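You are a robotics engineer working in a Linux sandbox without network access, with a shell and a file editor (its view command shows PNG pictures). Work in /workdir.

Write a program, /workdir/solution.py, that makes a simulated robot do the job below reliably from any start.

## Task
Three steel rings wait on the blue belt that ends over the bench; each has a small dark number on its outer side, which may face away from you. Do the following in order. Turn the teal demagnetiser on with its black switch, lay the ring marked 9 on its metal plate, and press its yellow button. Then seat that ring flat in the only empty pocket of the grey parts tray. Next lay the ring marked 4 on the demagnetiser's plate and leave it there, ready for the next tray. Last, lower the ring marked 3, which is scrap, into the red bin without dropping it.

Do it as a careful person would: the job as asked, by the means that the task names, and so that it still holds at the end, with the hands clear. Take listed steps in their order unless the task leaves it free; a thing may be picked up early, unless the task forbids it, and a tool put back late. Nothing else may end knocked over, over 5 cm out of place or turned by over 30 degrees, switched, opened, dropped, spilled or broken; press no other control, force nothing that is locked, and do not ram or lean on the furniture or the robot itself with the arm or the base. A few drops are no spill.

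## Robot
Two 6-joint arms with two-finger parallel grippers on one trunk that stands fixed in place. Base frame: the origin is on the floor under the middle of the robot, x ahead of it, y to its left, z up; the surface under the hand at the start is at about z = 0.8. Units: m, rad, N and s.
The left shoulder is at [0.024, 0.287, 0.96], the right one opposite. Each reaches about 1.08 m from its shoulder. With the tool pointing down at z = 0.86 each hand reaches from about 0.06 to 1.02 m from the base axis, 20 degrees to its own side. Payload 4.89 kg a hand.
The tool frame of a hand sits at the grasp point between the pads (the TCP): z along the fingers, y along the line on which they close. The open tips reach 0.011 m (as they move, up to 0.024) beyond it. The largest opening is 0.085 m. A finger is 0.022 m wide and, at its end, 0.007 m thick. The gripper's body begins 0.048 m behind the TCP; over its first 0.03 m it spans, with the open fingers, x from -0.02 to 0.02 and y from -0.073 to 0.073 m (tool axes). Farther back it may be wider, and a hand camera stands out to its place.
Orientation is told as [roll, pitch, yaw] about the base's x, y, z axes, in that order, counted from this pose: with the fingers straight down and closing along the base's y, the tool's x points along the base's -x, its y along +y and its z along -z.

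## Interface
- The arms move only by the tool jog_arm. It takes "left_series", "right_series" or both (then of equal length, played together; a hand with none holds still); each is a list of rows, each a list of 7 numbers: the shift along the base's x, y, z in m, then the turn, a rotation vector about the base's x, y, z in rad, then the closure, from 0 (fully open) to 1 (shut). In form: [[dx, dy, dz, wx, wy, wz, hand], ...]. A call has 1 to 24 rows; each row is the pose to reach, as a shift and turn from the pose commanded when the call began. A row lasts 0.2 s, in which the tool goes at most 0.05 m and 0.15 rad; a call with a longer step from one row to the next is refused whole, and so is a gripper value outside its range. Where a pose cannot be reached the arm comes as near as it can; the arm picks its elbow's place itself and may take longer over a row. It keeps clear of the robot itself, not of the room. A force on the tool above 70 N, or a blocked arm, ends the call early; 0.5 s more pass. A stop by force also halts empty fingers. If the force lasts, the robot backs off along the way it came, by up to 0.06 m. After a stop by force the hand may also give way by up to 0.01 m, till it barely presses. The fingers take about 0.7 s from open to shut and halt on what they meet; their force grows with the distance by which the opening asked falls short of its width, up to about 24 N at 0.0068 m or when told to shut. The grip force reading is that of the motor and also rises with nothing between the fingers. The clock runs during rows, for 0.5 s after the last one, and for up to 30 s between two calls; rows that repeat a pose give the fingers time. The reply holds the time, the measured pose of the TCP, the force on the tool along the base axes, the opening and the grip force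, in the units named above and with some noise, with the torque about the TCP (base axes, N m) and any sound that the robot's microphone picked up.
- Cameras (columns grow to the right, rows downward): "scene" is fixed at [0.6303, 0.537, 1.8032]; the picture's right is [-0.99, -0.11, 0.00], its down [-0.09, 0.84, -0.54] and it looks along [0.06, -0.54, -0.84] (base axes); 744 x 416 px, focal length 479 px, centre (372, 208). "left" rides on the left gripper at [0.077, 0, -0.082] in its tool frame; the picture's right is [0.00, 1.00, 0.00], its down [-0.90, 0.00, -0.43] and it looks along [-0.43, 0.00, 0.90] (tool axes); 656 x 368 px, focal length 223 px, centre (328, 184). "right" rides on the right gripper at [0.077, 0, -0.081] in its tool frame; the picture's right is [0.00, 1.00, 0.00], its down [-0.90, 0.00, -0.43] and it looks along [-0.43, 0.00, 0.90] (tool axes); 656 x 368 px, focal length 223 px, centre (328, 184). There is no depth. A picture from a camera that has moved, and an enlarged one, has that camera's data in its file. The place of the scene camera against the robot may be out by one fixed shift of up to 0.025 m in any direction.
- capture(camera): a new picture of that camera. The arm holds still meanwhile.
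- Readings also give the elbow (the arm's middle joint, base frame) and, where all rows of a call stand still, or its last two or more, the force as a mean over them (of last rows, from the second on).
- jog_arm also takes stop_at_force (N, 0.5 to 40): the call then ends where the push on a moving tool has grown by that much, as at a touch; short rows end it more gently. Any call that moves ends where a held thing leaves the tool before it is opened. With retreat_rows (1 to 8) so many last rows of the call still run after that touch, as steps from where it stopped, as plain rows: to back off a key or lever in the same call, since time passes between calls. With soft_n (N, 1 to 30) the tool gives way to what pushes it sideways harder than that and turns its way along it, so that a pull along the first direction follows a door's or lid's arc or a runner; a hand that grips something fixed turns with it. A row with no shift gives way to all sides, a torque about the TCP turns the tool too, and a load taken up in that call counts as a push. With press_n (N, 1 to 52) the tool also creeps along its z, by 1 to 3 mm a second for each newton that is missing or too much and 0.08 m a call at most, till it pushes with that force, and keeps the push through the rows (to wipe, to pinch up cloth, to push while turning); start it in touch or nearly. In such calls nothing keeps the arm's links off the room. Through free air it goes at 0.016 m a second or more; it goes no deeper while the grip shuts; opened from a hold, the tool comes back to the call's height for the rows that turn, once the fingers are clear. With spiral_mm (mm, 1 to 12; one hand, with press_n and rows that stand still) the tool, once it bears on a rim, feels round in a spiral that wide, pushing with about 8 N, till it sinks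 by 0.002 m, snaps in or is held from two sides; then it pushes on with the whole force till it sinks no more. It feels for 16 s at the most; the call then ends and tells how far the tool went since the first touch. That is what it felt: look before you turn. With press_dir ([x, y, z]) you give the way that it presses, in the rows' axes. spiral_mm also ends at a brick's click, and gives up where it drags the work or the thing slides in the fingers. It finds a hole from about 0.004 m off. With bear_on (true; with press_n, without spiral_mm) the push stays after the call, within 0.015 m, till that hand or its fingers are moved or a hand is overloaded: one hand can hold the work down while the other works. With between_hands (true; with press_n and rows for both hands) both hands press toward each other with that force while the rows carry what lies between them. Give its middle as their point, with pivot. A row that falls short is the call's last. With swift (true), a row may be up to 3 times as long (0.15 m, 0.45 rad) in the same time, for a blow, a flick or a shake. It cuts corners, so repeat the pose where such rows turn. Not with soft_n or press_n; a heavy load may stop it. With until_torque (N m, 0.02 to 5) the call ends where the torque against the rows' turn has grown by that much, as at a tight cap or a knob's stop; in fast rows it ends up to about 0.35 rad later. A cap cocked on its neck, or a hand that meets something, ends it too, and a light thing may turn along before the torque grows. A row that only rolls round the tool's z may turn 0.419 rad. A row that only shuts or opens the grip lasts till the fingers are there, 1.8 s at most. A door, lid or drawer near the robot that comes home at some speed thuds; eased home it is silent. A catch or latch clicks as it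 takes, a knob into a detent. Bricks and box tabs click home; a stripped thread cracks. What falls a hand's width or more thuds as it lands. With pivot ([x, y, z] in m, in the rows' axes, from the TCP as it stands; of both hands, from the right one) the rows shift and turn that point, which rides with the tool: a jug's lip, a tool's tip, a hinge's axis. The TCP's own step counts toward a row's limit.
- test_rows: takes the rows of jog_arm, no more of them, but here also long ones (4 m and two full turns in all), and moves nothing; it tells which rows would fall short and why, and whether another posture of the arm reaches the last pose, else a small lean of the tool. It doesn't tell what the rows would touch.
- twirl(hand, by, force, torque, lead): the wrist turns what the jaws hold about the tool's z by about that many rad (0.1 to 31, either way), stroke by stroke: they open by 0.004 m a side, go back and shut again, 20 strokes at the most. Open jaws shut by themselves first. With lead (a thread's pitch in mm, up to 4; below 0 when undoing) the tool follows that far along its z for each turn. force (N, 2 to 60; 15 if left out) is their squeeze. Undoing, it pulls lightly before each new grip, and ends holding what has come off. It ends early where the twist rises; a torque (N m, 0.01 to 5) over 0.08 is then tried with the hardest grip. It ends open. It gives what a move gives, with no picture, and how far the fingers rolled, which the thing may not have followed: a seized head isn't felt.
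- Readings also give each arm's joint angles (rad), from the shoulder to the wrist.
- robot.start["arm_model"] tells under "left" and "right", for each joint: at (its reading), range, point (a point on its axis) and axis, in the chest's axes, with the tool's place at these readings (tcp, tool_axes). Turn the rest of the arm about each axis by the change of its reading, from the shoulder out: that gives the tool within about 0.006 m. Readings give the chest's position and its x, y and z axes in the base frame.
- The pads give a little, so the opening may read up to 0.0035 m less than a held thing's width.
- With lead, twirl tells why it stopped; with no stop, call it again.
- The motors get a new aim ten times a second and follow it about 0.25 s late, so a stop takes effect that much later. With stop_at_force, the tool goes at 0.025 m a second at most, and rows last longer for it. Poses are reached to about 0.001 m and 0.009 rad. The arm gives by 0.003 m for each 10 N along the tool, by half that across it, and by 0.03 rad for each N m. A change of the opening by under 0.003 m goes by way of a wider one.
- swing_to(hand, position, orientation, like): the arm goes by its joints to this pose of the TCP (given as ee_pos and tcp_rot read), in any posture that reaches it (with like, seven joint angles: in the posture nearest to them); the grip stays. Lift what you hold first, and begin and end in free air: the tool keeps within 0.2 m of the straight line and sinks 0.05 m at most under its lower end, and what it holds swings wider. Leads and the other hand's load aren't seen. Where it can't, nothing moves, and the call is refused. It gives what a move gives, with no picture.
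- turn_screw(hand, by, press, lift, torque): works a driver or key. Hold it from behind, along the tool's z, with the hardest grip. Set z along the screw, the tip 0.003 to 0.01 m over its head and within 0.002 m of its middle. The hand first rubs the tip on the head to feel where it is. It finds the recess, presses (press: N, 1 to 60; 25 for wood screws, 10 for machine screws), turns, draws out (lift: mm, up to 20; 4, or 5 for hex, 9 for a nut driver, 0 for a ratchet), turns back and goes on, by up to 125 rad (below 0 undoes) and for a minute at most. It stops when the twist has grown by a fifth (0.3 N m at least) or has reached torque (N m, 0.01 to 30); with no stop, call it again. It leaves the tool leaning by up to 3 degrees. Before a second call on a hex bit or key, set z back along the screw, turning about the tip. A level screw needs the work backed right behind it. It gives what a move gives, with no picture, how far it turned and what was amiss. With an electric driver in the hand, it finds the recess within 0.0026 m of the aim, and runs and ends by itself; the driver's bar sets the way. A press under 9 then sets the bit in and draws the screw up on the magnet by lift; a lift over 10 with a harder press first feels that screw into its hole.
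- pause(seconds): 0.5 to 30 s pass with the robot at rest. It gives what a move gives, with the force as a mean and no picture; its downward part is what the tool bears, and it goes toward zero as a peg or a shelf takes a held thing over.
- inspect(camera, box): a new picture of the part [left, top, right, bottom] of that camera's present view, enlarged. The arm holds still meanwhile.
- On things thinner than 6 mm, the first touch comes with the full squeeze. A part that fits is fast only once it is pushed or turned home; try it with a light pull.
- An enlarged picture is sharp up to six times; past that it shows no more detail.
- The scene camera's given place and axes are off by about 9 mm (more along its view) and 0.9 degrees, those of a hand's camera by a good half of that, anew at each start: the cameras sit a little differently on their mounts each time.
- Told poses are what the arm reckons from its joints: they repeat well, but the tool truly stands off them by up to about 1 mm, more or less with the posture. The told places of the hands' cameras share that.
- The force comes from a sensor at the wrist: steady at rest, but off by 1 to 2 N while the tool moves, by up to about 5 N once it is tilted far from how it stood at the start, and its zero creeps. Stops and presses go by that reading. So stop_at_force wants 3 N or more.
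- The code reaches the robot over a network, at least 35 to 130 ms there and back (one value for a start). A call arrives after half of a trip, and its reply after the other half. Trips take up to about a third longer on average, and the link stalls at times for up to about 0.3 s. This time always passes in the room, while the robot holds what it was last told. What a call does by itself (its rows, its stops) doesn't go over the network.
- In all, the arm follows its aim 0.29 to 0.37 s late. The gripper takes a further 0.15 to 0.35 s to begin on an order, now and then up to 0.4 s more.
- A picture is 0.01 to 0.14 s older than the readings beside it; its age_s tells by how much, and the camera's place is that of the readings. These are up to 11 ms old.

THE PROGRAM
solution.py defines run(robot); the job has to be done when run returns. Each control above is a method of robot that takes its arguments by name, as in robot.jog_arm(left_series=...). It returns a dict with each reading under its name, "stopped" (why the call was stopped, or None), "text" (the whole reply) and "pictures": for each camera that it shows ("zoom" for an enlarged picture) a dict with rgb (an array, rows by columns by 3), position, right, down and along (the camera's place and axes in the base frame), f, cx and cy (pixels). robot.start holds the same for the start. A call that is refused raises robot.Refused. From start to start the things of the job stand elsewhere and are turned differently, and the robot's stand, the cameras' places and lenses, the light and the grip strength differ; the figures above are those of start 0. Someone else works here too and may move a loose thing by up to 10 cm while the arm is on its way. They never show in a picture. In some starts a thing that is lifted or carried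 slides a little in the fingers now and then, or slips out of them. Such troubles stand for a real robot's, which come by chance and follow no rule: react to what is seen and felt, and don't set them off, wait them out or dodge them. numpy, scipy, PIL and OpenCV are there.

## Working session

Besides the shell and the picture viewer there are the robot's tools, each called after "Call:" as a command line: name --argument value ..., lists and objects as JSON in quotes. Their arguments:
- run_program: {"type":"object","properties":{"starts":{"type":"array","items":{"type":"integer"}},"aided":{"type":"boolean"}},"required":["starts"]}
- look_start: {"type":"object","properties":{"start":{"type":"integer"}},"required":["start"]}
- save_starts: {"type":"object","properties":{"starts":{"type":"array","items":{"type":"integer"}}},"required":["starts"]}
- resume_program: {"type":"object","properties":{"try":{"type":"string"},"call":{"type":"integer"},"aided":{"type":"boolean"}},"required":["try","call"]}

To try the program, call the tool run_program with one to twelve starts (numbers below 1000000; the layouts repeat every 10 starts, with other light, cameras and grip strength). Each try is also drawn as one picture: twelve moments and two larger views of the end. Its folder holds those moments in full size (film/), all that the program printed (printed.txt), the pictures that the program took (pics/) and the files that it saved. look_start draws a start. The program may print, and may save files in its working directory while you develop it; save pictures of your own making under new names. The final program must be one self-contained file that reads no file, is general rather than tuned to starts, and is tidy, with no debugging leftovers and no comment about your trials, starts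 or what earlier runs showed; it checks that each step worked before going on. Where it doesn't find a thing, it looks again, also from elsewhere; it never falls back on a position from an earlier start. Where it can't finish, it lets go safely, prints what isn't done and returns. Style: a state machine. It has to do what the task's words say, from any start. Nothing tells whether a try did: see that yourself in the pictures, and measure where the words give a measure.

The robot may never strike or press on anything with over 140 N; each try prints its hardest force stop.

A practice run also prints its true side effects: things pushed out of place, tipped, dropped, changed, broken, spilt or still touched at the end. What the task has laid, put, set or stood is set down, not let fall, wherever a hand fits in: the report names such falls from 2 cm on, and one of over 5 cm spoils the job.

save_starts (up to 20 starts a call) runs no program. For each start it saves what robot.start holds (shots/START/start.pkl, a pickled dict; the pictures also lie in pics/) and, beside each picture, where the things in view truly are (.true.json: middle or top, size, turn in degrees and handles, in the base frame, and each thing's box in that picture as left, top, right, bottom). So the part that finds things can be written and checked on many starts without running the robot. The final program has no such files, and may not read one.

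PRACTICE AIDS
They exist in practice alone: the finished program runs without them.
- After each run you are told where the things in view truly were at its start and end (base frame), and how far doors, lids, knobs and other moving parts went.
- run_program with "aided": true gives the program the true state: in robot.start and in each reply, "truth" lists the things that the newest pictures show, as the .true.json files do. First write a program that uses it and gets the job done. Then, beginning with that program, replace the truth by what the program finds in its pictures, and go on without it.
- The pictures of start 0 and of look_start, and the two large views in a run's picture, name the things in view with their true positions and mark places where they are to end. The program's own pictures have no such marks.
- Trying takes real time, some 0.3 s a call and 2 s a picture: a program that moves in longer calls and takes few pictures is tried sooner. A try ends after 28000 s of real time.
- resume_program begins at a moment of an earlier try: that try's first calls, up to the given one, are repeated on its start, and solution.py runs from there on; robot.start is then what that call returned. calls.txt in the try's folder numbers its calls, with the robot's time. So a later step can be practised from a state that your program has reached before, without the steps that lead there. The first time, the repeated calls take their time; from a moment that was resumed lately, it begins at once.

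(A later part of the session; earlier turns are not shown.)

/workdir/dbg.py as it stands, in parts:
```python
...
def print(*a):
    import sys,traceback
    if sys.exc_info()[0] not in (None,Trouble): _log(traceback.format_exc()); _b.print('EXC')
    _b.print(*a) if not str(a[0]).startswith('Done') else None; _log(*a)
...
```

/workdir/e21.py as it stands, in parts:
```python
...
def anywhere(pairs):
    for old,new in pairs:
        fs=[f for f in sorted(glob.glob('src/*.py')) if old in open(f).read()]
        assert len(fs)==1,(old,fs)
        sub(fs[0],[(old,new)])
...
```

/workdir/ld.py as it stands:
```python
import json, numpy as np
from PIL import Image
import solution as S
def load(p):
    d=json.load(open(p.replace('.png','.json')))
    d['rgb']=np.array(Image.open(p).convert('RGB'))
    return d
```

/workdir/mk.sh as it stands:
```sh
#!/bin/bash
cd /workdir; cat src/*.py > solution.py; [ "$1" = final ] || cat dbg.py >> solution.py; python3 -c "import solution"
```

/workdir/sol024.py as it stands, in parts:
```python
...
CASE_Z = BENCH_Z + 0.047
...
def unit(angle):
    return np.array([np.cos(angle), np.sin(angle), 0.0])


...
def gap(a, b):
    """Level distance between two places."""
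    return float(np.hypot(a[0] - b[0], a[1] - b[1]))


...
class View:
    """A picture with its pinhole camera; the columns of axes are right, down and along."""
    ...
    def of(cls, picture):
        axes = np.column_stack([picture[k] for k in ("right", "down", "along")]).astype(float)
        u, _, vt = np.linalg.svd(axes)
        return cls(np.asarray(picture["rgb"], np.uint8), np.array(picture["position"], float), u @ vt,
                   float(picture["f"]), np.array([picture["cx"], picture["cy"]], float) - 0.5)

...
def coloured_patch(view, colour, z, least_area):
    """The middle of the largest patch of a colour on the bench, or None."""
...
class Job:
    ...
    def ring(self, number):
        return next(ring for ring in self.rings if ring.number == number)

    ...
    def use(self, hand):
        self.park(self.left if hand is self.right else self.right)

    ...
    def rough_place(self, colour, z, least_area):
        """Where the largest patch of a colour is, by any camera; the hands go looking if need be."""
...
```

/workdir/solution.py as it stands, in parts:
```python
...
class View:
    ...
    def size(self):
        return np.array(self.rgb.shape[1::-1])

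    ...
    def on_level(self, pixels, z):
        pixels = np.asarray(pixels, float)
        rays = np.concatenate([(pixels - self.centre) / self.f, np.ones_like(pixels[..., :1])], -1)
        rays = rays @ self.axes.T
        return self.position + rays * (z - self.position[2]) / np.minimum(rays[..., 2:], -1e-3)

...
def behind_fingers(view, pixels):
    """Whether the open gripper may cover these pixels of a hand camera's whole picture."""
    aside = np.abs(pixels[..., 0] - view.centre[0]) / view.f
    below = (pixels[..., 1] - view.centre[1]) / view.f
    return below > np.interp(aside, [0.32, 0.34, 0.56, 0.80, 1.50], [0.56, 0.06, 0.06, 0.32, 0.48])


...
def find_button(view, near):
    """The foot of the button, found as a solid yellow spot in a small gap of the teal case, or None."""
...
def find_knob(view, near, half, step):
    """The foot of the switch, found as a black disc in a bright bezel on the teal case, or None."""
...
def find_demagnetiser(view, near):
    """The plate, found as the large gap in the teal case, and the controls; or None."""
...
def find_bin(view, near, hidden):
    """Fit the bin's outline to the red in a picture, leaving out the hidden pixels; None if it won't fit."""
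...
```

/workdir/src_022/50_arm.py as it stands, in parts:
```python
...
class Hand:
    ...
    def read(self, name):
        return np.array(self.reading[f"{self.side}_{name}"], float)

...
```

View /workdir/v/f134.png

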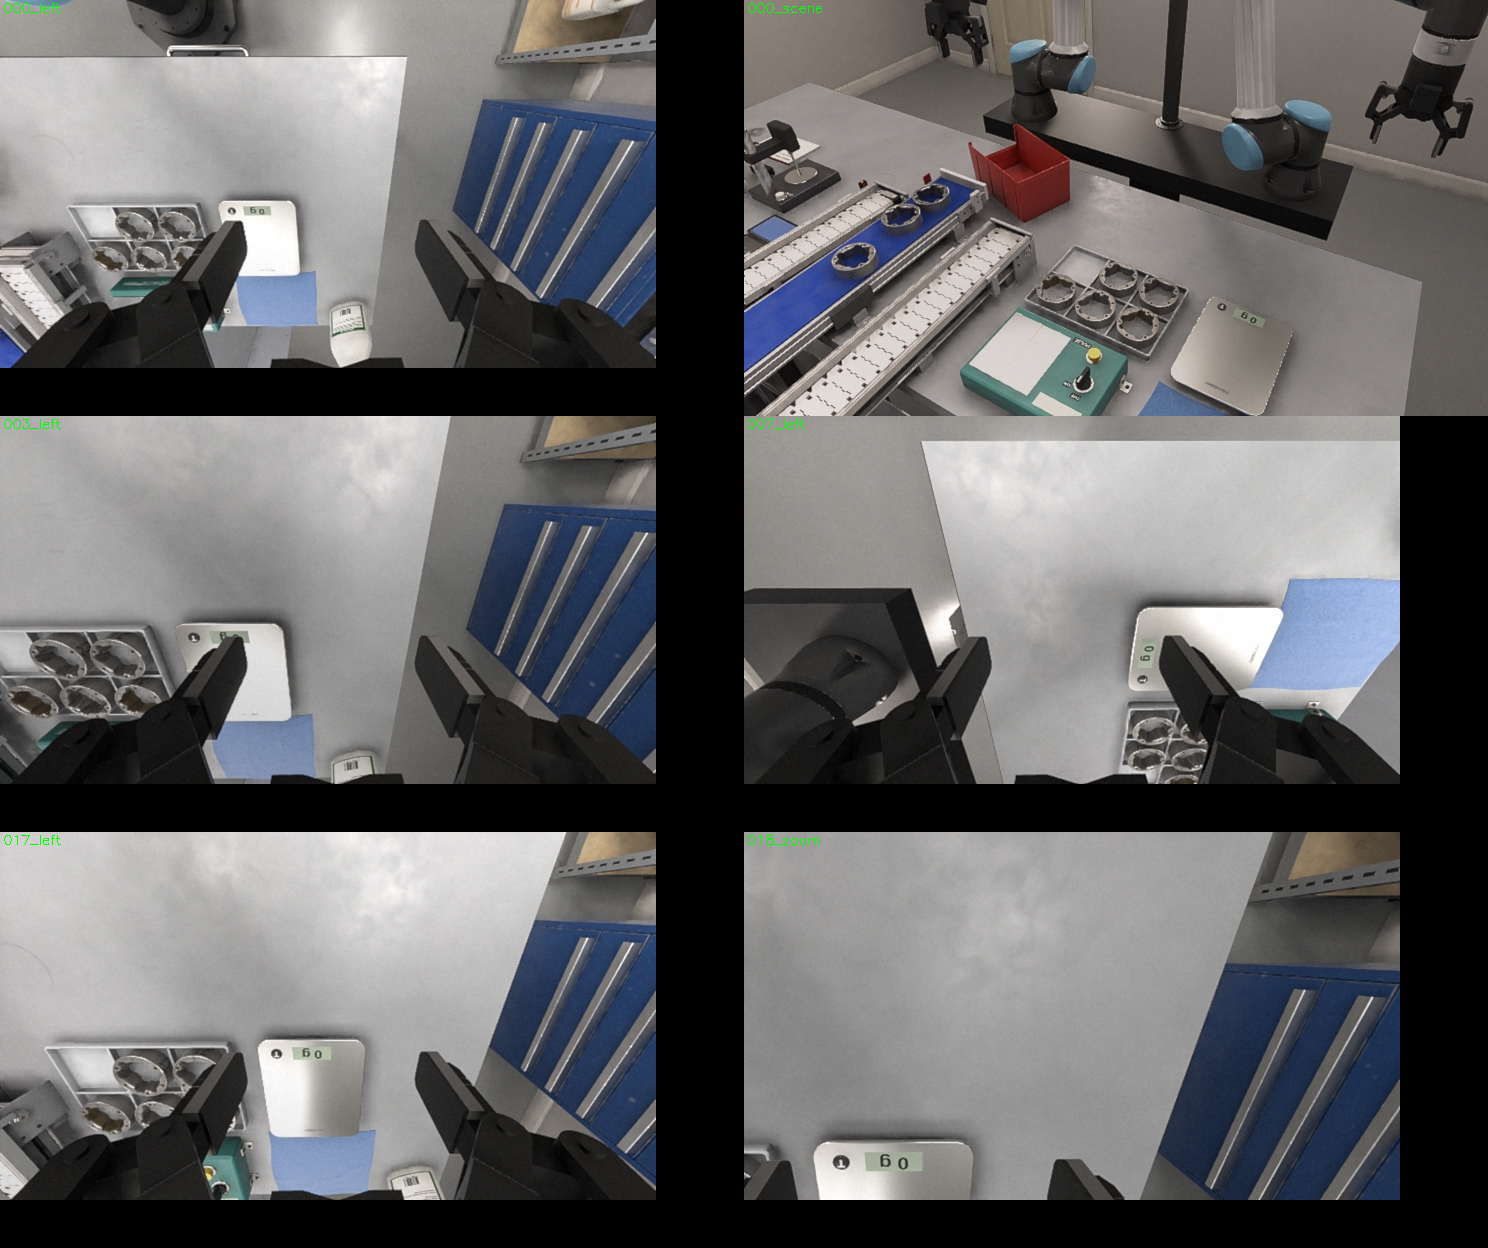

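```bash
cd /workdir && cat src/40_things.py
```

```text
# ---------------------------------------------------------------- the other things

def teal(rgb):
    return hue_mask(rgb, 145, 185, 0.14)


def blue(rgb):
    return hue_mask(rgb, 212, 250, 0.52, 45)


def red(rgb):
    return hue_mask(rgb, 335, 18, 0.33)


def yellow(rgb):
    """Glare turns yellow white, so that counts too."""
    return hue_mask(rgb, 35, 70, 0.2, 90) | (rgb[..., :2].min(axis=2) > 240)


def coloured_patch(view, colour, z, least_area):
    """The middle of the largest patch of a colour on the bench, or None."""
    plan = Plan((0.15, -0.7), (1.1, 0.6), z, 0.004)
    parts = blobs(view.sample(colour(view.rgb), plan.points))
    if not parts or len(parts[0]) * plan.step ** 2 < least_area:
        return None
    return plan.place(cv2.minAreaRect(parts[0])[0])


@dataclass
class Block:
    """An upright box that the gripper has to keep out of; its place is the middle of its top."""
    top: np.ndarray
    heading: float
    half: tuple
    rounding: float = 0.0

    def distance(self, points):
        local = np.abs((points - self.top) @ turn(UP * self.heading)[:, :2]) - self.half
        aside = np.linalg.norm(np.maximum(local, 0), axis=-1) + np.minimum(local.max(axis=-1), 0) - self.rounding
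        return np.maximum(aside, points[..., 2] - self.top[2])


@dataclass
class Belt:
    """The blue belt: the middle of its near end, and the way from there along it."""
    end: np.ndarray
    heading: float
    half_width = 0.06

    def place(self, along, aside=0.0, above=0.0):
        return self.end + along * unit(self.heading) + aside * unit(self.heading + np.pi / 2) + above * UP

    def local(self, place):
        return (place[:3] - self.end) @ turn(UP * self.heading)

    def carries(self, ring):
        along, aside, above = self.local(ring.top)
        return along > 0 and abs(aside) < self.half_width and abs(above - RING_H) < UNCALIBRATED_ERROR

    def blocks(self):
        """Its body, its end stop and the two posts of its light barrier."""
        posts = [Block(self.place(0.03, side * 0.077, 0.021), self.heading, (0.014, 0.007)) for side in (-1, 1)]
        return [Block(self.place(0.6, 0, -0.002), self.heading, (0.6, 0.07)),
                Block(self.place(-0.009, 0, 0.015), self.heading, (0.005, 0.072)), *posts]


def find_belt(view):
    """The blue strip of the belt's width that lies over the bench, or None."""
    plan = Plan((0.3, -0.7), (1.0, 0.5), BELT_Z, 0.003)
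    points = plan.points[view.sample(blue(view.rgb), plan.points) > 0]
    if len(points) * plan.step ** 2 < 0.012:
        return None
    edges = np.arange(-1.5, 1.5, 0.002)
    half = round(Belt.half_width / 0.002)
    window = np.r_[-2 * np.ones(8), np.ones(2 * half), -2 * np.ones(8)]

    def best_strip(heading):
        score = np.convolve(np.histogram(points @ unit(heading + np.pi / 2), edges)[0], window, "same")
        return score.max(), heading, edges[score.argmax()]

    score, heading, aside = max(best_strip(heading) for heading in rad(np.arange(-45, 45.5, 0.5)))
    along = points[np.abs(points @ unit(heading + np.pi / 2) - aside) < Belt.half_width] @ unit(heading)
    if score * plan.step ** 2 < 0.012 or np.ptp(along) < 0.25:
        return None
    end = (np.sort(along)[12] - 0.005) * unit(heading) + aside * unit(heading + np.pi / 2) + BELT_Z * UP
    return Belt(end, heading)


@dataclass
class Demagnetiser:
    plate: np.ndarray
    button: np.ndarray
    switch: np.ndarray
    button_height = 0.014
    handle_height = 0.030
    throw = rad(-60)

    @property
    def off_bearing(self):
        """The way that the switch points when it is off."""
        return bearing(self.switch - self.plate) - np.pi / 2

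    @property
    def display(self):
        """The middle of the figures on the gauss display."""
        return self.switch + 0.059 * unit(self.off_bearing) + 0.008 * unit(self.off_bearing + np.pi / 2)

    def blocks(self):
        middle = self.plate + 0.045 * unit(self.off_bearing + np.pi / 2)
        return [Block(middle - 0.002 * UP, self.off_bearing, (0.085, 0.12)),
                Block(self.switch + self.handle_height * UP, 0.0, (0, 0), 0.018),
                Block(self.button + self.button_height * UP, 0.0, (0, 0), 0.015)]


def find_button(view, near):
    """The foot of the button, found as a solid yellow spot in a small gap of the teal case, or None."""
    plan = Plan.around(np.append(near[:2], CASE_Z + Demagnetiser.button_height - 0.002), 0.16, 0.001)
    solid = cv2.morphologyEx(view.sample(yellow(view.rgb), plan.points), cv2.MORPH_OPEN, disc(5))
    for part in blobs(1 - view.sample(teal(view.rgb), plan.points)):
        spot = part[solid[tuple(part.astype(int).T[::-1])] > 0]
        if len(spot) * plan.step ** 2 > 1.8e-4 and cv2.minEnclosingCircle(part)[1] * plan.step < 0.032:
            return np.append(plan.place(spot.mean(axis=0))[:2], CASE_Z)
    return None


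def find_knob(view, near, half, step):
    """The foot of the switch, found as a black disc in a bright bezel on the teal case, or None."""
    plan = Plan.around(np.append(near[:2], CASE_Z + 0.006), half, step)
    grey = view.sample(view.grey(), plan.points)
    case = view.sample(teal(view.rgb), plan.points).astype(np.float32)
    if not case.any():
        return None
    shade = np.clip(grey / np.median(grey[case > 0]), 0.65, 1.35)
    span = np.arange(-round(0.022 / step), round(0.022 / step) + 1) * step
    radius = np.hypot(*np.meshgrid(span, span))
    pattern = np.select([radius < 0.0143, radius < 0.0166], [-1.0, 1.0]).astype(np.float32)
    match = cv2.matchTemplate(shade, pattern, cv2.TM_CCOEFF_NORMED)
    surround = ((radius > 0.019) & (radius < 0.022)).astype(np.float32)
    match[cv2.matchTemplate(case, surround / surround.sum(), cv2.TM_CCORR) < 0.3] = 0
    _, score, _, corner = cv2.minMaxLoc(match)
    return np.append(plan.place(np.add(corner, len(span) // 2))[:2], CASE_Z) if score > 0.4 else None


def find_demagnetiser(view, near):
    """The plate, found as the large gap in the teal case, and the controls; or None."""
    plan = Plan.around(np.append(near[:2], PLATE_Z), 0.22, 0.001)
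    case = view.sample(teal(view.rgb), plan.points)
    parts = blobs(cv2.morphologyEx(case, cv2.MORPH_CLOSE, disc(3)))
    button = find_button(view, near)
    if not parts or button is None:
        return None
    whole = cv2.fillConvexPoly(np.zeros_like(case), cv2.convexHull(parts[0].astype(np.int32)), 1)
    plates = blobs(cv2.morphologyEx(whole & (1 - case), cv2.MORPH_OPEN, disc(25)))
    switch = find_knob(view, button, 0.09, 0.001)
    if not plates or switch is None:
        return None
    middle, sides, _ = cv2.minAreaRect(plates[0])
    if not 0.105 < min(sides) * plan.step <= max(sides) * plan.step < 0.15:
        return None
    return Demagnetiser(plan.place(middle), button, switch)


def switch_bearing(view, foot):
    """The way that the white line on the switch's handle points, or None."""
    angles = rad(np.arange(0.0, 360.0, 2.0))
    rays = np.array([unit(a) for a in angles])[:, None, :] * np.linspace(0.005, 0.010, 11)[:, None]
    bright = view.sample(view.grey(), foot + Demagnetiser.handle_height * UP + rays).mean(axis=1)
    if bright.max() < 1.6 * np.median(bright):
        return None
    weight = np.maximum(bright - (bright.max() + np.median(bright)) / 2, 0)
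    return float(np.angle(weight @ np.exp(1j * angles)))


def display_figures(view, demagnetiser):
    """The dark marks on the part of the display that holds the figures."""
    across, along = np.meshgrid(np.arange(-0.010, 0.010, 0.0004), np.arange(-0.018, 0.018, 0.0004))
    offsets = np.stack([across, along, np.zeros_like(along)], -1) @ turn(UP * demagnetiser.off_bearing).T
    grey = np.log(view.sample(cv2.GaussianBlur(view.grey(), (0, 0), 1.0), demagnetiser.display + offsets) + 8)
    return cv2.GaussianBlur(cv2.morphologyEx(grey, cv2.MORPH_BLACKHAT, disc(5)), (0, 0), 0.8)


def same_figures(first, second):
    return cv2.matchTemplate(first, second[4:-4, 4:-4], cv2.TM_CCOEFF_NORMED).max() > 0.88


@dataclass
class Tray:
    """The middle of the empty pocket's floor, the way its walls run and the rings in the others."""
    pocket: np.ndarray
    heading: float
    rings: list


def find_tray(rings):
    """The one free place in the two by three grid that five of these rings stand on, or None."""
    for five in itertools.combinations([ring for ring in rings if ring.tilt < rad(6)], 5):
        spots = np.array([complex(*ring.top[:2]) for ring in five])
        steps = (spots[:, None] - spots).ravel()
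        steps = steps[np.abs(np.abs(steps) - POCKET_PITCH) < 0.012]
        if len(steps) < 10:
            continue
        step = POCKET_PITCH * np.exp(1j * np.angle(np.sum(steps ** 4)) / 4)
        cells = np.round((spots - spots[0]) / step)
        free = [complex(i, j) for i in range(int(cells.real.min()), int(cells.real.max()) + 1)
                for j in range(int(cells.imag.min()), int(cells.imag.max()) + 1) if complex(i, j) not in cells]
        step, origin = fit_similarity(cells, spots)
        if len(free) == 1 and np.abs(origin + step * cells - spots).max() < 0.007:
            pocket = origin + step * free[0]
            return Tray(np.array([pocket.real, pocket.imag, POCKET_Z]), float(np.angle(step)), list(five))
    return None


@dataclass
class Bin:
    """The red bin: the middle of its foot and the way to its low front wall."""
    foot: np.ndarray
    heading: float
    front_height = 0.065
    floor_height = 0.004

    def panels(self):
        """The corners of its floor and of its four walls."""
        corners = np.array([[1, 1, 0], [-1, 1, 0], [-1, -1, 0], [1, -1, 0]]) * BIN_SIZE / 2
        heights = [BIN_SIZE[2]] * 3 + [self.front_height]
        walls = [[a, b, b + h * UP, a + h * UP] for a, b, h in zip(corners, np.roll(corners, -1, 0), heights)]
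        return self.foot + np.array([corners, *walls]) @ turn(UP * self.heading).T

    def block(self):
        return Block(self.foot + BIN_SIZE[2] * UP, self.heading, BIN_SIZE[:2] / 2)

    def holds(self, place):
        return self.block().distance(place) < 0


def find_bin(view, near, hidden):
    """Fit the bin's outline to the red in a picture, leaving out the hidden pixels; None if it won't fit."""
    seen = cv2.morphologyEx(red(view.rgb), cv2.MORPH_CLOSE, disc(2)) & ~hidden
    worth = np.where(hidden, 0, np.where(seen, 1, -1)).astype(np.float32)

    def cover(v):
        mask = np.zeros_like(seen)
        for panel in view.project(Bin(np.array([v[0], v[1], BENCH_Z]), v[2]).panels()):
            cv2.fillConvexPoly(mask, np.round(np.clip(panel, -3000, 3000) * 16).astype(np.int32), 1, shift=4)
        return mask

    def misfit(v):
        return -cv2.mean(worth, cover(v))[0] * cv2.countNonZero(cover(v))

    def refine(start, size):
        simplex = start + np.vstack([np.zeros(3), np.diag([size, size, 8 * size])])
        return optimize.minimize(misfit, start, method="Nelder-Mead",
                                 options={"initial_simplex": simplex, "xatol": size / 40, "fatol": 30})

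    rough = min((refine(np.array([near[0], near[1], heading]), 0.04) for heading in np.arange(6) * np.pi / 3),
                key=lambda fit: fit.fun).x
    best = min((refine(rough + [0, 0, flip], 0.008) for flip in (0, np.pi)), key=lambda fit: fit.fun).x
    covered = cover(best) & ~hidden
    both = np.count_nonzero(covered & seen)
    if both < 2500 or both < 0.9 * np.count_nonzero(covered) or both < 0.8 * len(blobs(seen)[0]):
        return None
    return Bin(np.array([best[0], best[1], BENCH_Z]), best[2])
```

```bash
cd /workdir && cat > e40.py <<'E'
exec(open('e21.py').read().split("anywhere([")[0])
anywhere([
('''        """The tray, known by its five rings; at first it is sought just ahead of the left hand's start."""
        places = [np.add(self.robot.start["left_ee_pos"], (0.07, 0.0, 0.0))]
        if self.tray is not None:
            places = [ring.top for ring in self.tray.rings] + [self.tray.pocket]
''','''        """The tray, known by its five rings; at first it is sought on the near side of the demagnetiser."""
        if self.tray is None:
            places = [self.rough_place(teal, CASE_Z, 0.008) - 0.22 * unit(0)]
            self.use(hand)
        else:
            places = [ring.top for ring in self.tray.rings] + [self.tray.pocket]
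'''),
])
E
python3 e40.py; cat src/50_arm.py; ls shots | wc -l
```

```text
# ---------------------------------------------------------------- arms

STRETCHED_BEND, LEAST_BEND, EASY_BEND = 0.12, 0.22, 0.40
LEAST_WRIST_Z, EASY_WRIST_Z = BENCH_Z + 0.165, BENCH_Z + 0.185


class Chain:
    """An arm's kinematics, to tell beforehand which poses it reaches."""

    def __init__(self, model, chest):
        self.used = [i for i, (low, high) in enumerate(model["range"]) if high > low]
        self.rest = np.array(model["at"])[self.used]
        self.points = np.array(model["point"])[self.used] + chest
        self.axes = np.array(model["axis"])[self.used]
        self.tcp = np.array(model["tcp"]) + chest
        self.tool = np.array(model["tool_axes"]).T
        self.low, self.high = np.array(model["range"])[self.used].T
        self.base = self.points[0]
        self.sense = self.axes[0, 2]

    def forward(self, joints):
        """The tool's place and axes, and each joint's point and axis."""
        spins = Rotation.from_rotvec(self.axes * (joints - self.rest)[:, None]).as_matrix()
        axes, shift, points, lines = np.eye(3), np.zeros(3), [], []
        for point, line, spin in zip(self.points, self.axes, spins):
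            points.append(axes @ point + shift)
            lines.append(axes @ line)
            axes = axes @ spin
            shift = points[-1] - axes @ point
        return axes @ self.tcp + shift, axes @ self.tool, np.array(points), np.array(lines)

    def solve(self, pose, joints, margin=0.01):
        """The joint angles near these for a pose, so far within their limits; or None."""
        wanted = tool_axes(pose)
        for _ in range(25):
            tcp, axes, points, lines = self.forward(joints)
            error = np.append(pose[:3] - tcp, 0.3 * Rotation.from_matrix(wanted @ axes.T).as_rotvec())
            if np.linalg.norm(error) < 5e-4:
                return joints if np.all((joints > self.low + margin) & (joints < self.high - margin)) else None
            jacobian = np.vstack([np.cross(lines, tcp - points).T, 0.3 * lines.T])
            step = np.linalg.solve(jacobian.T @ jacobian + 1e-5 * np.eye(6), jacobian.T @ error)
            joints = joints + step * min(1.0, 0.5 / np.abs(step).max())
            joints[2] = max(joints[2], 0.05)
        return None

    def azimuth(self, place):
        """The bearing of the arm's plane when the hand is at this place."""
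        offset = (self.tcp - self.base) @ self.axes[1]
        return bearing(place[:2] - self.base[:2]) - np.arcsin(np.clip(offset / gap(place, self.base), -1, 1))

    def unwound(self, pose):
        """The pose with its heading counted the way that the wrist can turn to it."""
        azimuth = self.azimuth(pose)
        return make_pose(pose, azimuth + (pose[3] - azimuth) % (2 * np.pi), pose[4])

    def posture(self, pose):
        """How far the elbow is still bent at a pose, and how high the wrist is; zeros if out of reach."""
        pose = self.unwound(pose)
        azimuth = self.azimuth(pose)
        roll = self.sense * (azimuth + np.pi - pose[3])
        joints = self.solve(pose, np.array([self.sense * azimuth, 0.3, 1.5, 1.7, 1.57, roll]), 0.06)
        return (0.0, 0.0) if joints is None else (joints[2], self.forward(joints)[2][3, 2])

    def follows(self, poses, joints):
        """Whether the arm can go in straight lines through these poses."""
        for a, b in zip(poses, poses[1:]):
            for share in np.linspace(0, 1, 2 + int(stride(a, b) / 0.08))[1:]:
                joints = self.solve(a + share * (b - a), joints)
                if joints is None:
                    return False
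        return True


def stride(a, b):
    """The length of a move, a turn counting as the shift that takes equally long."""
    return max(np.linalg.norm(b[:3] - a[:3]), np.hypot(*(b[3:] - a[3:])) / 3)


class Hand:
    """One arm with its gripper and its camera."""

    def __init__(self, robot, side):
        self.robot, self.side = robot, side
        self.reading = robot.start
        self.chain = Chain(robot.start["arm_model"][side], np.array(robot.start["chest position"]))
        self.closure = 0.0
        self.mount = np.zeros(6)
        self.calibrated = False
        self.frame = View.of(robot.start["pictures"][side])

    def read(self, name):
        return np.array(self.reading[f"{self.side}_{name}"], float)

    @property
    def joints(self):
        return self.read("joint angles")[self.chain.used]

    @property
    def axes(self):
        return Rotation.from_euler("xyz", self.read("tcp_rot")).as_matrix() @ np.diag([-1.0, 1.0, -1.0])

    @property
    def pose(self):
        axes, joints = self.axes, self.joints
        heading = bearing(axes[:, 1]) + np.pi / 2
        by_joints = self.chain.sense * (joints[0] - joints[5]) + np.pi
        lean = np.arctan2(axes[:, 2] @ unit(heading), -axes[2, 2])
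        return make_pose(self.read("ee_pos"), by_joints + wrap(heading - by_joints), lean)

    def jog(self, poses, **options):
        """Play these poses as rows; gives why the call was stopped, or None."""
        place, axes = self.read("ee_pos"), self.axes
        rows = [[*(pose[:3] - place), *Rotation.from_matrix(tool_axes(pose) @ axes.T).as_rotvec(), self.closure]
                for pose in poses]
        self.reading = self.robot.jog_arm(**{f"{self.side}_series": np.array(rows).tolist()}, **options)
        return self.reading["stopped"]

    def line(self, goal, step=0.04, **options):
        """Go straight to a pose, setting off and arriving gently; gives why it stopped, or None."""
        start = self.pose
        goal = self.chain.unwound(goal)
        pieces = int(np.ceil(max(stride(start, goal) / (18 * step), abs(goal[3] - start[3]) / 2.6, 1e-6)))
        for piece in range(1, pieces + 1):
            a, b = self.pose, start + (goal - start) * piece / pieces
            count = max(1, int(np.ceil(stride(a, b) / step)))
            pace = np.ones(count) if options or count < 2 else np.r_[0.33, 0.67, np.ones(count - 1), 0.67, 0.33]
            stopped = self.jog([a + share * (b - a) for share in np.cumsum(pace) / pace.sum()], **options)
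            if stopped:
                return stopped
        return None

    def move(self, goal, step=0.04):
        """A straight move through free air, which has to arrive."""
        stopped = self.line(goal, step)
        if stopped or np.linalg.norm(self.pose[:3] - goal[:3]) > 0.006:
            raise Trouble(f"the {self.side} hand did not get to its pose ({stopped})")

    def route(self, goal):
        """Poses that lead to the goal at a clear height, drawing the arm in to turn if need be."""
        def drawn_in(pose, radius):
            out = gap(pose, self.chain.base)
            place = pose[:3] - unit(bearing(pose[:3] - self.chain.base)) * (out - np.clip(out, 0.5, radius))
            return make_pose(place, pose[3] + self.chain.azimuth(place) - self.chain.azimuth(pose), pose[4])

        def over(pose):
            high = raised(pose, max(pose[2], CARRY_Z))
            stretched = gap(pose, self.chain.base) > 0.85 and self.chain.posture(high)[0] < 1.5 * STRETCHED_BEND
            return drawn_in(high, gap(pose, self.chain.base) - 0.01) if stretched else high

        start, goal = self.pose, self.chain.unwound(goal)
        first, last, detours = over(start), over(goal), [[]]
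        for radius in (0.85, 0.68):
            a, b = drawn_in(first, radius), drawn_in(last, radius)
            detours += [[b], [a], [a, b]]
        for detour in detours:
            poses = [start, first, *detour, last, goal]
            if self.chain.follows(poses, self.joints):
                return [b for a, b in zip(poses, poses[1:]) if stride(a, b) > 5e-4]
        return None

    def can_go(self, goal, least_bend=LEAST_BEND):
        return self.chain.posture(goal)[0] > least_bend and self.route(goal) is not None

    def travel(self, goal, step=0.04):
        poses = self.route(goal)
        if poses is None:
            raise Trouble(f"the {self.side} hand finds no way to {np.round(goal, 2)}")
        for pose in poses:
            self.move(pose, step)

    def set_opening(self, opening):
        self.closure = float(np.clip(1 - opening / MAX_OPENING, 0, 1))
        self.reading = self.robot.jog_arm(**{f"{self.side}_series": [[0.0] * 6 + [self.closure]] * 2})

    def look(self):
        picture = self.robot.capture(camera=self.side)["pictures"][self.side]
        return View.of(picture).remounted(self.mount)

    def camera_at(self, pose):
        """The view that the camera would have at this pose, without a picture of its own."""
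        axes = tool_axes(pose)
        return View(self.frame.rgb, pose[:3] + axes @ CAMERA_IN_TOOL, axes @ CAMERA_AXES_IN_TOOL,
                    self.frame.f, self.frame.centre).remounted(self.mount)

    def zoom(self, place, half):
        """An enlarged picture of a level square of this half width round a place, or None."""
        view = self.camera_at(self.pose)
        box = enlarging_box(view, place, half)
        if box is None:
            return None
        return View.of(self.robot.inspect(camera=self.side, box=box)["pictures"]["zoom"]).remounted(self.mount)


def enlarging_box(view, place, half):
    """The part of a picture that holds a ring-high disc with this top and radius, or None."""
    rim = place + half * np.array([unit(a) for a in np.arange(12) * np.pi / 6])
    pixels = view.project(np.vstack([rim, rim - UP * RING_H]))
    low = np.clip(np.floor(pixels.min(axis=0)), 0, view.size)
    high = np.clip(np.ceil(pixels.max(axis=0)), 0, view.size)
    if not view.shows(place) or np.min(high - low) < 12:
        return None
    return [int(v) for v in (*low, *high)]


20
```

Call:
save_starts --starts '[600100,600211,600322,600433,600544,600655,600766,600877,600988,601099,601100,601211,601322,601433,601544,601655,601766,601877,601988,602099]'

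```text
shots/600100: start.pkl, pics/000_scene.true.json, pics/000_right.true.json, pics/000_left.true.json
shots/600211: start.pkl, pics/000_scene.true.json, pics/000_right.true.json, pics/000_left.true.json
shots/600322: start.pkl, pics/000_scene.true.json, pics/000_right.true.json, pics/000_left.true.json
shots/600433: start.pkl, pics/000_scene.true.json, pics/000_right.true.json, pics/000_left.true.json
shots/600544: start.pkl, pics/000_scene.true.json, pics/000_right.true.json, pics/000_left.true.json
shots/600655: start.pkl, pics/000_scene.true.json, pics/000_right.true.json, pics/000_left.true.json
shots/600766: start.pkl, pics/000_scene.true.json, pics/000_right.true.json, pics/000_left.true.json
shots/600877: start.pkl, pics/000_scene.true.json, pics/000_right.true.json, pics/000_left.true.json
shots/600988: start.pkl, pics/000_scene.true.json, pics/000_right.true.json, pics/000_left.true.json
shots/601099: start.pkl, pics/000_scene.true.json, pics/000_right.true.json, pics/000_left.true.json
shots/601100: start.pkl, pics/000_scene.true.json, pics/000_right.true.json, pics/000_left.true.json
shots/601211: start.pkl, pics/000_scene.true.json, pics/000_right.true.json, pics/000_left.true.json
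shots/601322: start.pkl, pics/000_scene.true.json, pics/000_right.true.json, pics/000_left.true.json
shots/601433: start.pkl, pics/000_scene.true.json, pics/000_right.true.json, pics/000_left.true.json
shots/601544: start.pkl, pics/000_scene.true.json, pics/000_right.true.json, pics/000_left.true.json
shots/601655: start.pkl, pics/000_scene.true.json, pics/000_right.true.json, pics/000_left.true.json
shots/601766: start.pkl, pics/000_scene.true.json, pics/000_right.true.json, pics/000_left.true.json
shots/601877: start.pkl, pics/000_scene.true.json, pics/000_right.true.json, pics/000_left.true.json
shots/601988: start.pkl, pics/000_scene.true.json, pics/000_right.true.json, pics/000_left.true.json
shots/602099: start.pkl, pics/000_scene.true.json, pics/000_right.true.json, pics/000_left.true.json
```

Call:
save_starts --starts '[700010,700121,700232,700343,700454,700565,700676,700787,700898,700909,701010,701121,701232,701343,701454,701565,701676,701787,701898,701909]'

```text
shots/700010: start.pkl, pics/000_scene.true.json, pics/000_right.true.json, pics/000_left.true.json
shots/700121: start.pkl, pics/000_scene.true.json, pics/000_right.true.json, pics/000_left.true.json
shots/700232: start.pkl, pics/000_scene.true.json, pics/000_right.true.json, pics/000_left.true.json
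shots/700343: start.pkl, pics/000_scene.true.json, pics/000_right.true.json, pics/000_left.true.json
shots/700454: start.pkl, pics/000_scene.true.json, pics/000_right.true.json, pics/000_left.true.json
shots/700565: start.pkl, pics/000_scene.true.json, pics/000_right.true.json, pics/000_left.true.json
shots/700676: start.pkl, pics/000_scene.true.json, pics/000_right.true.json, pics/000_left.true.json
shots/700787: start.pkl, pics/000_scene.true.json, pics/000_right.true.json, pics/000_left.true.json
shots/700898: start.pkl, pics/000_scene.true.json, pics/000_right.true.json, pics/000_left.true.json
shots/700909: start.pkl, pics/000_scene.true.json, pics/000_right.true.json, pics/000_left.true.json
shots/701010: start.pkl, pics/000_scene.true.json, pics/000_right.true.json, pics/000_left.true.json
shots/701121: start.pkl, pics/000_scene.true.json, pics/000_right.true.json, pics/000_left.true.json
shots/701232: start.pkl, pics/000_scene.true.json, pics/000_right.true.json, pics/000_left.true.json
shots/701343: start.pkl, pics/000_scene.true.json, pics/000_right.true.json, pics/000_left.true.json
shots/701454: start.pkl, pics/000_scene.true.json, pics/000_right.true.json, pics/000_left.true.json
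shots/701565: start.pkl, pics/000_scene.true.json, pics/000_right.true.json, pics/000_left.true.json
shots/701676: start.pkl, pics/000_scene.true.json, pics/000_right.true.json, pics/000_left.true.json
shots/701787: start.pkl, pics/000_scene.true.json, pics/000_right.true.json, pics/000_left.true.json
shots/701898: start.pkl, pics/000_scene.true.json, pics/000_right.true.json, pics/000_left.true.json
shots/701909: start.pkl, pics/000_scene.true.json, pics/000_right.true.json, pics/000_left.true.json
```

Call:
save_starts --starts '[80010,80121,80232,80343,80454,80565,80676,80787,80898,80909,81010,81121,81232,81343,81454,81565,81676,81787,81898,81909]'

```text
shots/80010: start.pkl, pics/000_scene.true.json, pics/000_right.true.json, pics/000_left.true.json
shots/80121: start.pkl, pics/000_scene.true.json, pics/000_right.true.json, pics/000_left.true.json
shots/80232: start.pkl, pics/000_scene.true.json, pics/000_right.true.json, pics/000_left.true.json
shots/80343: start.pkl, pics/000_scene.true.json, pics/000_right.true.json, pics/000_left.true.json
shots/80454: start.pkl, pics/000_scene.true.json, pics/000_right.true.json, pics/000_left.true.json
shots/80565: start.pkl, pics/000_scene.true.json, pics/000_right.true.json, pics/000_left.true.json
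shots/80676: start.pkl, pics/000_scene.true.json, pics/000_right.true.json, pics/000_left.true.json
shots/80787: start.pkl, pics/000_scene.true.json, pics/000_right.true.json, pics/000_left.true.json
shots/80898: start.pkl, pics/000_scene.true.json, pics/000_right.true.json, pics/000_left.true.json
shots/80909: start.pkl, pics/000_scene.true.json, pics/000_right.true.json, pics/000_left.true.json
shots/81010: start.pkl, pics/000_scene.true.json, pics/000_right.true.json, pics/000_left.true.json
shots/81121: start.pkl, pics/000_scene.true.json, pics/000_right.true.json, pics/000_left.true.json
shots/81232: start.pkl, pics/000_scene.true.json, pics/000_right.true.json, pics/000_left.true.json
shots/81343: start.pkl, pics/000_scene.true.json, pics/000_right.true.json, pics/000_left.true.json
shots/81454: start.pkl, pics/000_scene.true.json, pics/000_right.true.json, pics/000_left.true.json
shots/81565: start.pkl, pics/000_scene.true.json, pics/000_right.true.json, pics/000_left.true.json
shots/81676: start.pkl, pics/000_scene.true.json, pics/000_right.true.json, pics/000_left.true.json
shots/81787: start.pkl, pics/000_scene.true.json, pics/000_right.true.json, pics/000_left.true.json
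shots/81898: start.pkl, pics/000_scene.true.json, pics/000_right.true.json, pics/000_left.true.json
shots/81909: start.pkl, pics/000_scene.true.json, pics/000_right.true.json, pics/000_left.true.json
```

Call:
save_starts --starts '[100,101,102,103,104,105,106,107,108,109,110,111,112,113,114,115,116,117,118,119]'

```text
shots/100: start.pkl, pics/000_scene.true.json, pics/000_right.true.json, pics/000_left.true.json
shots/101: start.pkl, pics/000_scene.true.json, pics/000_right.true.json, pics/000_left.true.json
shots/102: start.pkl, pics/000_scene.true.json, pics/000_right.true.json, pics/000_left.true.json
shots/103: start.pkl, pics/000_scene.true.json, pics/000_right.true.json, pics/000_left.true.json
shots/104: start.pkl, pics/000_scene.true.json, pics/000_right.true.json, pics/000_left.true.json
shots/105: start.pkl, pics/000_scene.true.json, pics/000_right.true.json, pics/000_left.true.json
shots/106: start.pkl, pics/000_scene.true.json, pics/000_right.true.json, pics/000_left.true.json
shots/107: start.pkl, pics/000_scene.true.json, pics/000_right.true.json, pics/000_left.true.json
shots/108: start.pkl, pics/000_scene.true.json, pics/000_right.true.json, pics/000_left.true.json
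shots/109: start.pkl, pics/000_scene.true.json, pics/000_right.true.json, pics/000_left.true.json
shots/110: start.pkl, pics/000_scene.true.json, pics/000_right.true.json, pics/000_left.true.json
shots/111: start.pkl, pics/000_scene.true.json, pics/000_right.true.json, pics/000_left.true.json
shots/112: start.pkl, pics/000_scene.true.json, pics/000_right.true.json, pics/000_left.true.json
shots/113: start.pkl, pics/000_scene.true.json, pics/000_right.true.json, pics/000_left.true.json
shots/114: start.pkl, pics/000_scene.true.json, pics/000_right.true.json, pics/000_left.true.json
shots/115: start.pkl, pics/000_scene.true.json, pics/000_right.true.json, pics/000_left.true.json
shots/116: start.pkl, pics/000_scene.true.json, pics/000_right.true.json, pics/000_left.true.json
shots/117: start.pkl, pics/000_scene.true.json, pics/000_right.true.json, pics/000_left.true.json
shots/118: start.pkl, pics/000_scene.true.json, pics/000_right.true.json, pics/000_left.true.json
shots/119: start.pkl, pics/000_scene.true.json, pics/000_right.true.json, pics/000_left.true.json
```

```bash
cd /workdir && ./mk.sh final && cat > an34.py <<'E'
import glob,pickle,json,numpy as np,solution as S
rows=[]
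for d in sorted(glob.glob('shots/*')):
    s=pickle.load(open(d+'/start.pkl','rb')); n=int(d.split('/')[1])
    v=S.View.of(s['pictures']['scene'])
    t=S.coloured_patch(v,S.teal,S.CASE_Z,0.008); r=S.coloured_patch(v,S.red,0.87,0.012)
    tr={}
    for c in ('scene','left','right'):
        j=json.load(open(f'{d}/pics/000_{c}.true.json'))
        for x in (j if isinstance(j,list) else j.get('things',j)): tr[x['name']]=x
    g=lambda k:np.array(tr[k].get('middle') or tr[k].get('top'))
    e=None if t is None else (t-0.22*S.unit(0)-(g('demagnetiser plate')+[-0.215,0.05,0]))[:2]
    er=None if r is None or 'reject bin' not in tr else S.gap(r,g('reject bin'))
    rows.append((n,np.array(s['left_ee_pos']),np.array(s['right_ee_pos']),np.abs(s['left_tcp_rot']).max(),np.abs(s['right_tcp_rot']).max(),e,er))
L=np.array([r[1] for r in rows]);R=np.array([r[2] for r in rows])
print(len(rows)); print(np.percentile(L,[0,5,50,95,100],axis=0).round(3)); print(np.percentile(R,[0,5,50,95,100],axis=0).round(3)); print(max(r[3] for r in rows),max(r[4] for r in rows))
for r in rows:
    if abs(r[1][1]-0.2)>0.13 or abs(r[2][1]+0.2)>0.13 or r[5] is None or np.hypot(*r[5])>0.04 or r[6] is None or r[6]>0.07: print(r[0],r[1],r[2],None if r[5] is None else r[5].round(3),r[6] and round(r[6],3))
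E
python3 an34.py
```

```text
Traceback (most recent call last):
  File "/workdir/an34.py", line 13, in <module>
    er=None if r is None or 'reject bin' not in tr else S.gap(r,g('reject bin'))
                                                        ~~~~~^^^^^^^^^^^^^^^^^^^
  File "/workdir/solution.py", line 64, in gap
    return float(np.hypot(a[0] - b[0], a[1] - b[1]))
                                 ~^^^
IndexError: too many indices for array: array is 0-dimensional, but 1 were indexed
```

```bash
cd /workdir && head -c 1200 shots/100/pics/000_scene.true.json
```

```text
{"time_s": 0.0, "things": [{"name": "demagnetiser switch", "centre": [0.822, 0.33, 0.862], "handles": [[0.822, 0.33, 0.868]], "moves": "turns", "axis": [0.0, 0.0, -1.0], "pivot": [0.822, 0.33, 0.847], "now": 0.0, "shut_open": [0.0, 60.0], "box": [434, 354, 450, 372]}, {"name": "steel ring", "centre": [1.081, -0.205, 0.893], "size": [0.08, 0.08, 0.026], "yaw": 82.0, "tilt": 0, "foot_top_z": [0.88, 0.906], "box": [192, 232, 228, 265]}, {"name": "demagnetiser plate", "top": [0.82, 0.2, 0.85], "size": [0.122, 0.13], "yaw": -90.0}, {"name": "demagnetiser pulse button", "centre": [0.768, 0.318, 0.856], "handles": [[0.768, 0.318, 0.861]], "moves": "slides", "axis": [0.0, 0.0, -1.0], "now": -0.0, "shut_open": [0.0, 0.004], "box": [452, 341, 463, 352]}, {"name": "third tray pocket", "top": [0.559, 0.157, 0.805], "size": [0.088, 0.088], "yaw": -90.0}, {"name": "steel ring", "centre": [0.745, -0.216, 0.893], "size": [0.08, 0.08, 0.026], "yaw": 111.0, "tilt": 0, "foot_top_z": [0.88, 0.906], "box": [312, 176, 343, 203]}, {"name": "steel ring", "centre": [0.581, -0.218, 0.893], "size": [0.08, 0.08, 0.026], "yaw": 106.0, "tilt": 0, "foot_top_z": [0.88, 0.906], "box": [363, 152, 393, 178]}, {"name
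```

```bash
cd /workdir && sed -i "s/tr\[k\].get('middle')/tr[k].get('centre')/" an34.py && python3 an34.py
```

```text
100
[[0.372 0.099 1.137]
 [0.439 0.114 1.138]
 [0.512 0.187 1.187]
 [0.574 0.261 1.241]
 [0.602 0.313 1.246]]
[[ 0.43  -0.409  1.137]
 [ 0.436 -0.328  1.141]
 [ 0.513 -0.235  1.181]
 [ 0.591 -0.162  1.239]
 [ 0.616 -0.138  1.244]]
0.005 0.004
101 [0.5695 0.2207 1.171 ] [ 0.5567 -0.34    1.139 ] [ 0.013 -0.014] 0.012
104 [0.5285 0.1874 1.1793] [ 0.5442 -0.2893  1.1473] [ 0.021 -0.038] 0.026
105 [0.4508 0.1473 1.2167] [ 0.4741 -0.2989  1.1641] [ 0.047 -0.014] 0.051
113 [0.5388 0.1545 1.1536] [ 0.5491 -0.3345  1.1857] [0.005 0.015] 0.032
600322 [0.5187 0.2122 1.2124] [ 0.5312 -0.1801  1.1458] [ 0.039 -0.016] 0.034
600544 [0.519  0.2109 1.1947] [ 0.6164 -0.4087  1.1502] [0.023 0.014] 0.057
600877 [0.5106 0.2317 1.2227] [ 0.5312 -0.179   1.1409] [-0.001 -0.042] 0.025
601655 [0.5486 0.1144 1.1375] [ 0.5121 -0.337   1.1469] [ 0.005 -0.018] 0.013
601766 [0.4473 0.1583 1.2365] [ 0.5203 -0.2086  1.1904] [-0.003 -0.002] None
700010 [0.5642 0.3134 1.1729] [ 0.515  -0.2213  1.1739] [0.015 0.038] 0.048
700676 [0.5215 0.206  1.1848] [ 0.4361 -0.1866  1.2342] [-0.049 -0.031] 0.008
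701121 [0.6024 0.2379 1.1479] [ 0.5029 -0.2477  1.1991] [-0.011 -0.066] 0.03
701909 [0.5274 0.1902 1.1709] [ 0.4541 -0.1378  1.2315] [-0.029 -0.042] 0.008
8 [0.5067 0.2397 1.1453] [ 0.5257 -0.1949  1.1708] [0.035 0.024] 0.068
80010 [0.5097 0.2333 1.2191] [ 0.5118 -0.229   1.1473] [-0.007 -0.042] 0.019
80454 [0.5438 0.1349 1.1376] [ 0.5572 -0.3579  1.1695] [ 0.049 -0.034] 0.051
81676 [0.4504 0.1482 1.1948] [ 0.4894 -0.2733  1.1905] [ 0.025 -0.052] 0.047
81898 [0.4529 0.1404 1.1931] [ 0.5007 -0.2515  1.2104] [-0.005  0.048] 0.044
```

```bash
cd /workdir && python3 - <<'E'
import pickle,numpy as np
from ld import load
T=pickle.load(open('stress2.pkl','rb'))
for k,v in sorted(T.items()):
    for e,f in v:
        if k[0] in('display',): continue
        if e is None or e>0.01:
            x=load(f)['rgb'].astype(float).reshape(-1,3); g=x[(np.ptp(x,axis=1)<0.22*x.max(1))&(x.max(1)>70)]
            print(k,f,e,np.median(g/g[:,1:2],0).round(3),round(len(g)/len(x),2))
E
```

```text
('bin', 'cold') runs/021_start453343/pics/048_right.png 0.050509164697149125 [0.924 1.    1.054] 0.71
('button', 'cold') runs/020_start4211/pics/121_zoom.png None [0.973 1.    1.034] 0.35
('button', 'warm') runs/020_start473206/pics/136_zoom.png None [1.058 1.    0.964] 0.37
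('case', 'warm') runs/020_start473206/pics/026_left.png None [1.068 1.    0.957] 0.68
('digit', 'blur') runs/020_start17544/pics/220_zoom.png None [0.993 1.    1.034] 0.48
('digit', 'blur') runs/020_start362099/pics/056_zoom.png None [1.021 1.    1.   ] 0.47
('digit', 'blur') runs/020_start4211/pics/062_zoom.png None [1.    1.    1.024] 0.47
('digit', 'blur') runs/020_start5322/pics/064_zoom.png None [1.019 1.    0.986] 0.52
('digit', 'blur') runs/021_start897787/pics/059_zoom.png None [1.01 1.   1.  ] 0.49
('digit', 'grain') runs/020_start4211/pics/062_zoom.png None [1.    1.    1.024] 0.47
('scene red', 'warm') runs/020_start5322/pics/000_scene.png 0.034021629745298966 [1.083 1.    0.972] 0.7
('scene teal', 'warm') runs/020_start473206/pics/000_scene.png None [1.048 1.    0.949] 0.7
('scene teal', 'warm') runs/020_start5322/pics/000_scene.png None [1.083 1.    0.972] 0.7
('switch', 'cold') runs/020_start4211/pics/028_zoom.png None [0.975 1.    1.03 ] 0.42
('switch', 'cold') runs/020_start4211/pics/045_zoom.png None [0.976 1.    1.031] 0.42
('switch', 'warm') runs/020_start362099/pics/029_zoom.png None [1.008 1.    0.989] 0.44
('switch', 'warm') runs/020_start362099/pics/046_zoom.png None [1.01 1.   0.99] 0.48
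('switch', 'warm') runs/020_start473206/pics/028_zoom.png None [1.057 1.    0.958] 0.53
('switch', 'warm') runs/020_start473206/pics/045_zoom.png None [1.057 1.    0.958] 0.53
```

```bash
cd /workdir && cat > an35.py <<'E'
# switch / button / case / bin under absolute colour casts (own cast taken out first)
import glob,sys,numpy as np,collections,cv2,itertools
import solution as S
from ld import load
from multiprocessing import Pool
CASTS=[(1.09,.92),(.9,1.09),(1.08,1.08),(.92,.92),(1.12,.9),(.88,1.12)]
def own(p):
    x=p['rgb'].astype(float).reshape(-1,3); g=x[(np.ptp(x,axis=1)<0.22*x.max(1))&(x.max(1)>70)&(x.max(1)<245)]
    return np.median(g/g[:,1:2],0)
def cast(p,o,c):
    q=dict(p); x=p['rgb'].astype(float); y=x/o*[c[0],1,c[1]]; y[x>=254]=255
    q['rgb']=np.clip(y,0,255).astype(np.uint8); return q
def work(d):
    ol,orr,osc=[own(load(f'{d}/pics/000_{c}.png')) for c in ('left','right','scene')]
    out=[]; case=None; binn=None
    def each(name,p,o,fn,cmp):
        ref=fn(S.View.of(p))
        if ref is None: return None
        for c in CASTS:
            g=fn(S.View.of(cast(p,o,c))); out.append((name,c,None if g is None else cmp(ref,g),f))
        return ref
    for f in sorted(glob.glob(d+'/pics/*.png')):
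        p=load(f); v=S.View.of(p)
        if f.endswith('_left.png') and case is None and '/000_' not in f:
            near=S.coloured_patch(v,S.teal,S.CASE_Z,0.008)
            if near is not None and S.gap(near,v.position)<0.12:
                case=each('case',p,ol,lambda w:S.find_demagnetiser(w,near),lambda a,b:max(S.gap(a.plate,b.plate),S.gap(a.switch,b.switch),S.gap(a.button,b.button)))
        elif 'zoom' in f and case is not None and v.position[1]>0:
            mid=v.on_level(v.size/2,0.86)
            if S.gap(mid,case.switch)<0.02: each('switch',p,ol,lambda w:S.find_knob(w,case.switch,0.04,0.00025),S.gap)
            elif S.gap(mid,case.button)<0.02: each('button',p,ol,lambda w:S.find_button(w,case.button),S.gap)
        elif f.endswith('_right.png') and '/000_' not in f:
            near=S.coloured_patch(v,S.red,0.87,0.012)
            if near is not None and S.gap(near,v.position)<0.15 and binn is None:
                c,r=np.meshgrid(np.arange(v.size[0]),np.arange(v.size[1])); hid=S.behind_fingers(v,np.stack([c,r],-1))
                binn=each('bin',p,orr,lambda w:S.find_bin(w,near,hid),lambda a,b:S.gap(a.foot,b.foot))
        elif 'scene' in f and '/000_' in f:
            each('scene teal',p,osc,lambda w:S.coloured_patch(w,S.teal,S.CASE_Z,0.008),S.gap)
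    return out
if __name__=='__main__':
    ds=[d for d in sorted(glob.glob('runs/02[014]_start*')) if '542232' not in d and '134629' not in d]
    T=collections.defaultdict(list)
    for out in Pool(2).map(work,ds,1):
        for name,t,e,f in out:
            T[name,t].append(e)
            if e is None or e>0.006: print(name,t,f[5:],e)
    for k in sorted(T):
        e=[x for x in T[k] if x is not None]; print(k,len(T[k]),'lost',len(T[k])-len(e),np.round(1000*np.percentile(e,[50,100]),1))
E
time OMP_NUM_THREADS=1 python3 an35.py
```

```text
case (0.88, 1.12) 020_start473206/pics/026_left.png None
button (0.88, 1.12) 021_start453343/pics/111_zoom.png None
bin (1.09, 0.92) 024_start993518/pics/071_right.png 0.01941261869838457
bin (0.9, 1.09) 024_start993518/pics/071_right.png 0.01941261869838457
bin (1.08, 1.08) 024_start993518/pics/071_right.png 0.01941261869838457
button (0.88, 1.12) 024_start993518/pics/131_zoom.png None
('bin', (0.88, 1.12)) 32 lost 0 [0.2 1.4]
('bin', (0.9, 1.09)) 32 lost 0 [ 0.1 19.4]
('bin', (0.92, 0.92)) 32 lost 0 [0.1 1. ]
('bin', (1.08, 1.08)) 32 lost 0 [ 0.1 19.4]
('bin', (1.09, 0.92)) 32 lost 0 [ 0.1 19.4]
('bin', (1.12, 0.9)) 32 lost 0 [0.1 1.6]
('button', (0.88, 1.12)) 29 lost 2 [0.1 1. ]
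('button', (0.9, 1.09)) 29 lost 0 [0.1 0.9]
('button', (0.92, 0.92)) 29 lost 0 [0.1 0.9]
('button', (1.08, 1.08)) 29 lost 0 [0.  0.3]
('button', (1.09, 0.92)) 29 lost 0 [0.  0.3]
('button', (1.12, 0.9)) 29 lost 0 [0.  0.6]
('case', (0.88, 1.12)) 29 lost 1 [0.6 4.8]
('case', (0.9, 1.09)) 29 lost 0 [0.5 3. ]
('case', (0.92, 0.92)) 29 lost 0 [0.5 1.9]
('case', (1.08, 1.08)) 29 lost 0 [0.5 1.4]
('case', (1.09, 0.92)) 29 lost 0 [0.3 1.6]
('case', (1.12, 0.9)) 29 lost 0 [0.5 1.6]
('scene teal', (0.88, 1.12)) 32 lost 0 [0.  3.5]
('scene teal', (0.9, 1.09)) 32 lost 0 [0.  2.8]
('scene teal', (0.92, 0.92)) 32 lost 0 [0.  2.8]
('scene teal', (1.08, 1.08)) 32 lost 0 [0.  2.8]
('scene teal', (1.09, 0.92)) 32 lost 0 [0. 2.]
('scene teal', (1.12, 0.9)) 32 lost 0 [0. 4.]
('switch', (0.88, 1.12)) 58 lost 0 [0.  0.3]
('switch', (0.9, 1.09)) 58 lost 0 [0.  0.2]
('switch', (0.92, 0.92)) 58 lost 0 [0. 0.]
('switch', (1.08, 1.08)) 58 lost 0 [0. 0.]
('switch', (1.09, 0.92)) 58 lost 0 [0. 0.]
('switch', (1.12, 0.9)) 58 lost 0 [0. 1.]
real	1m5.571s
user	1m57.033s
sys	0m7.169s
```

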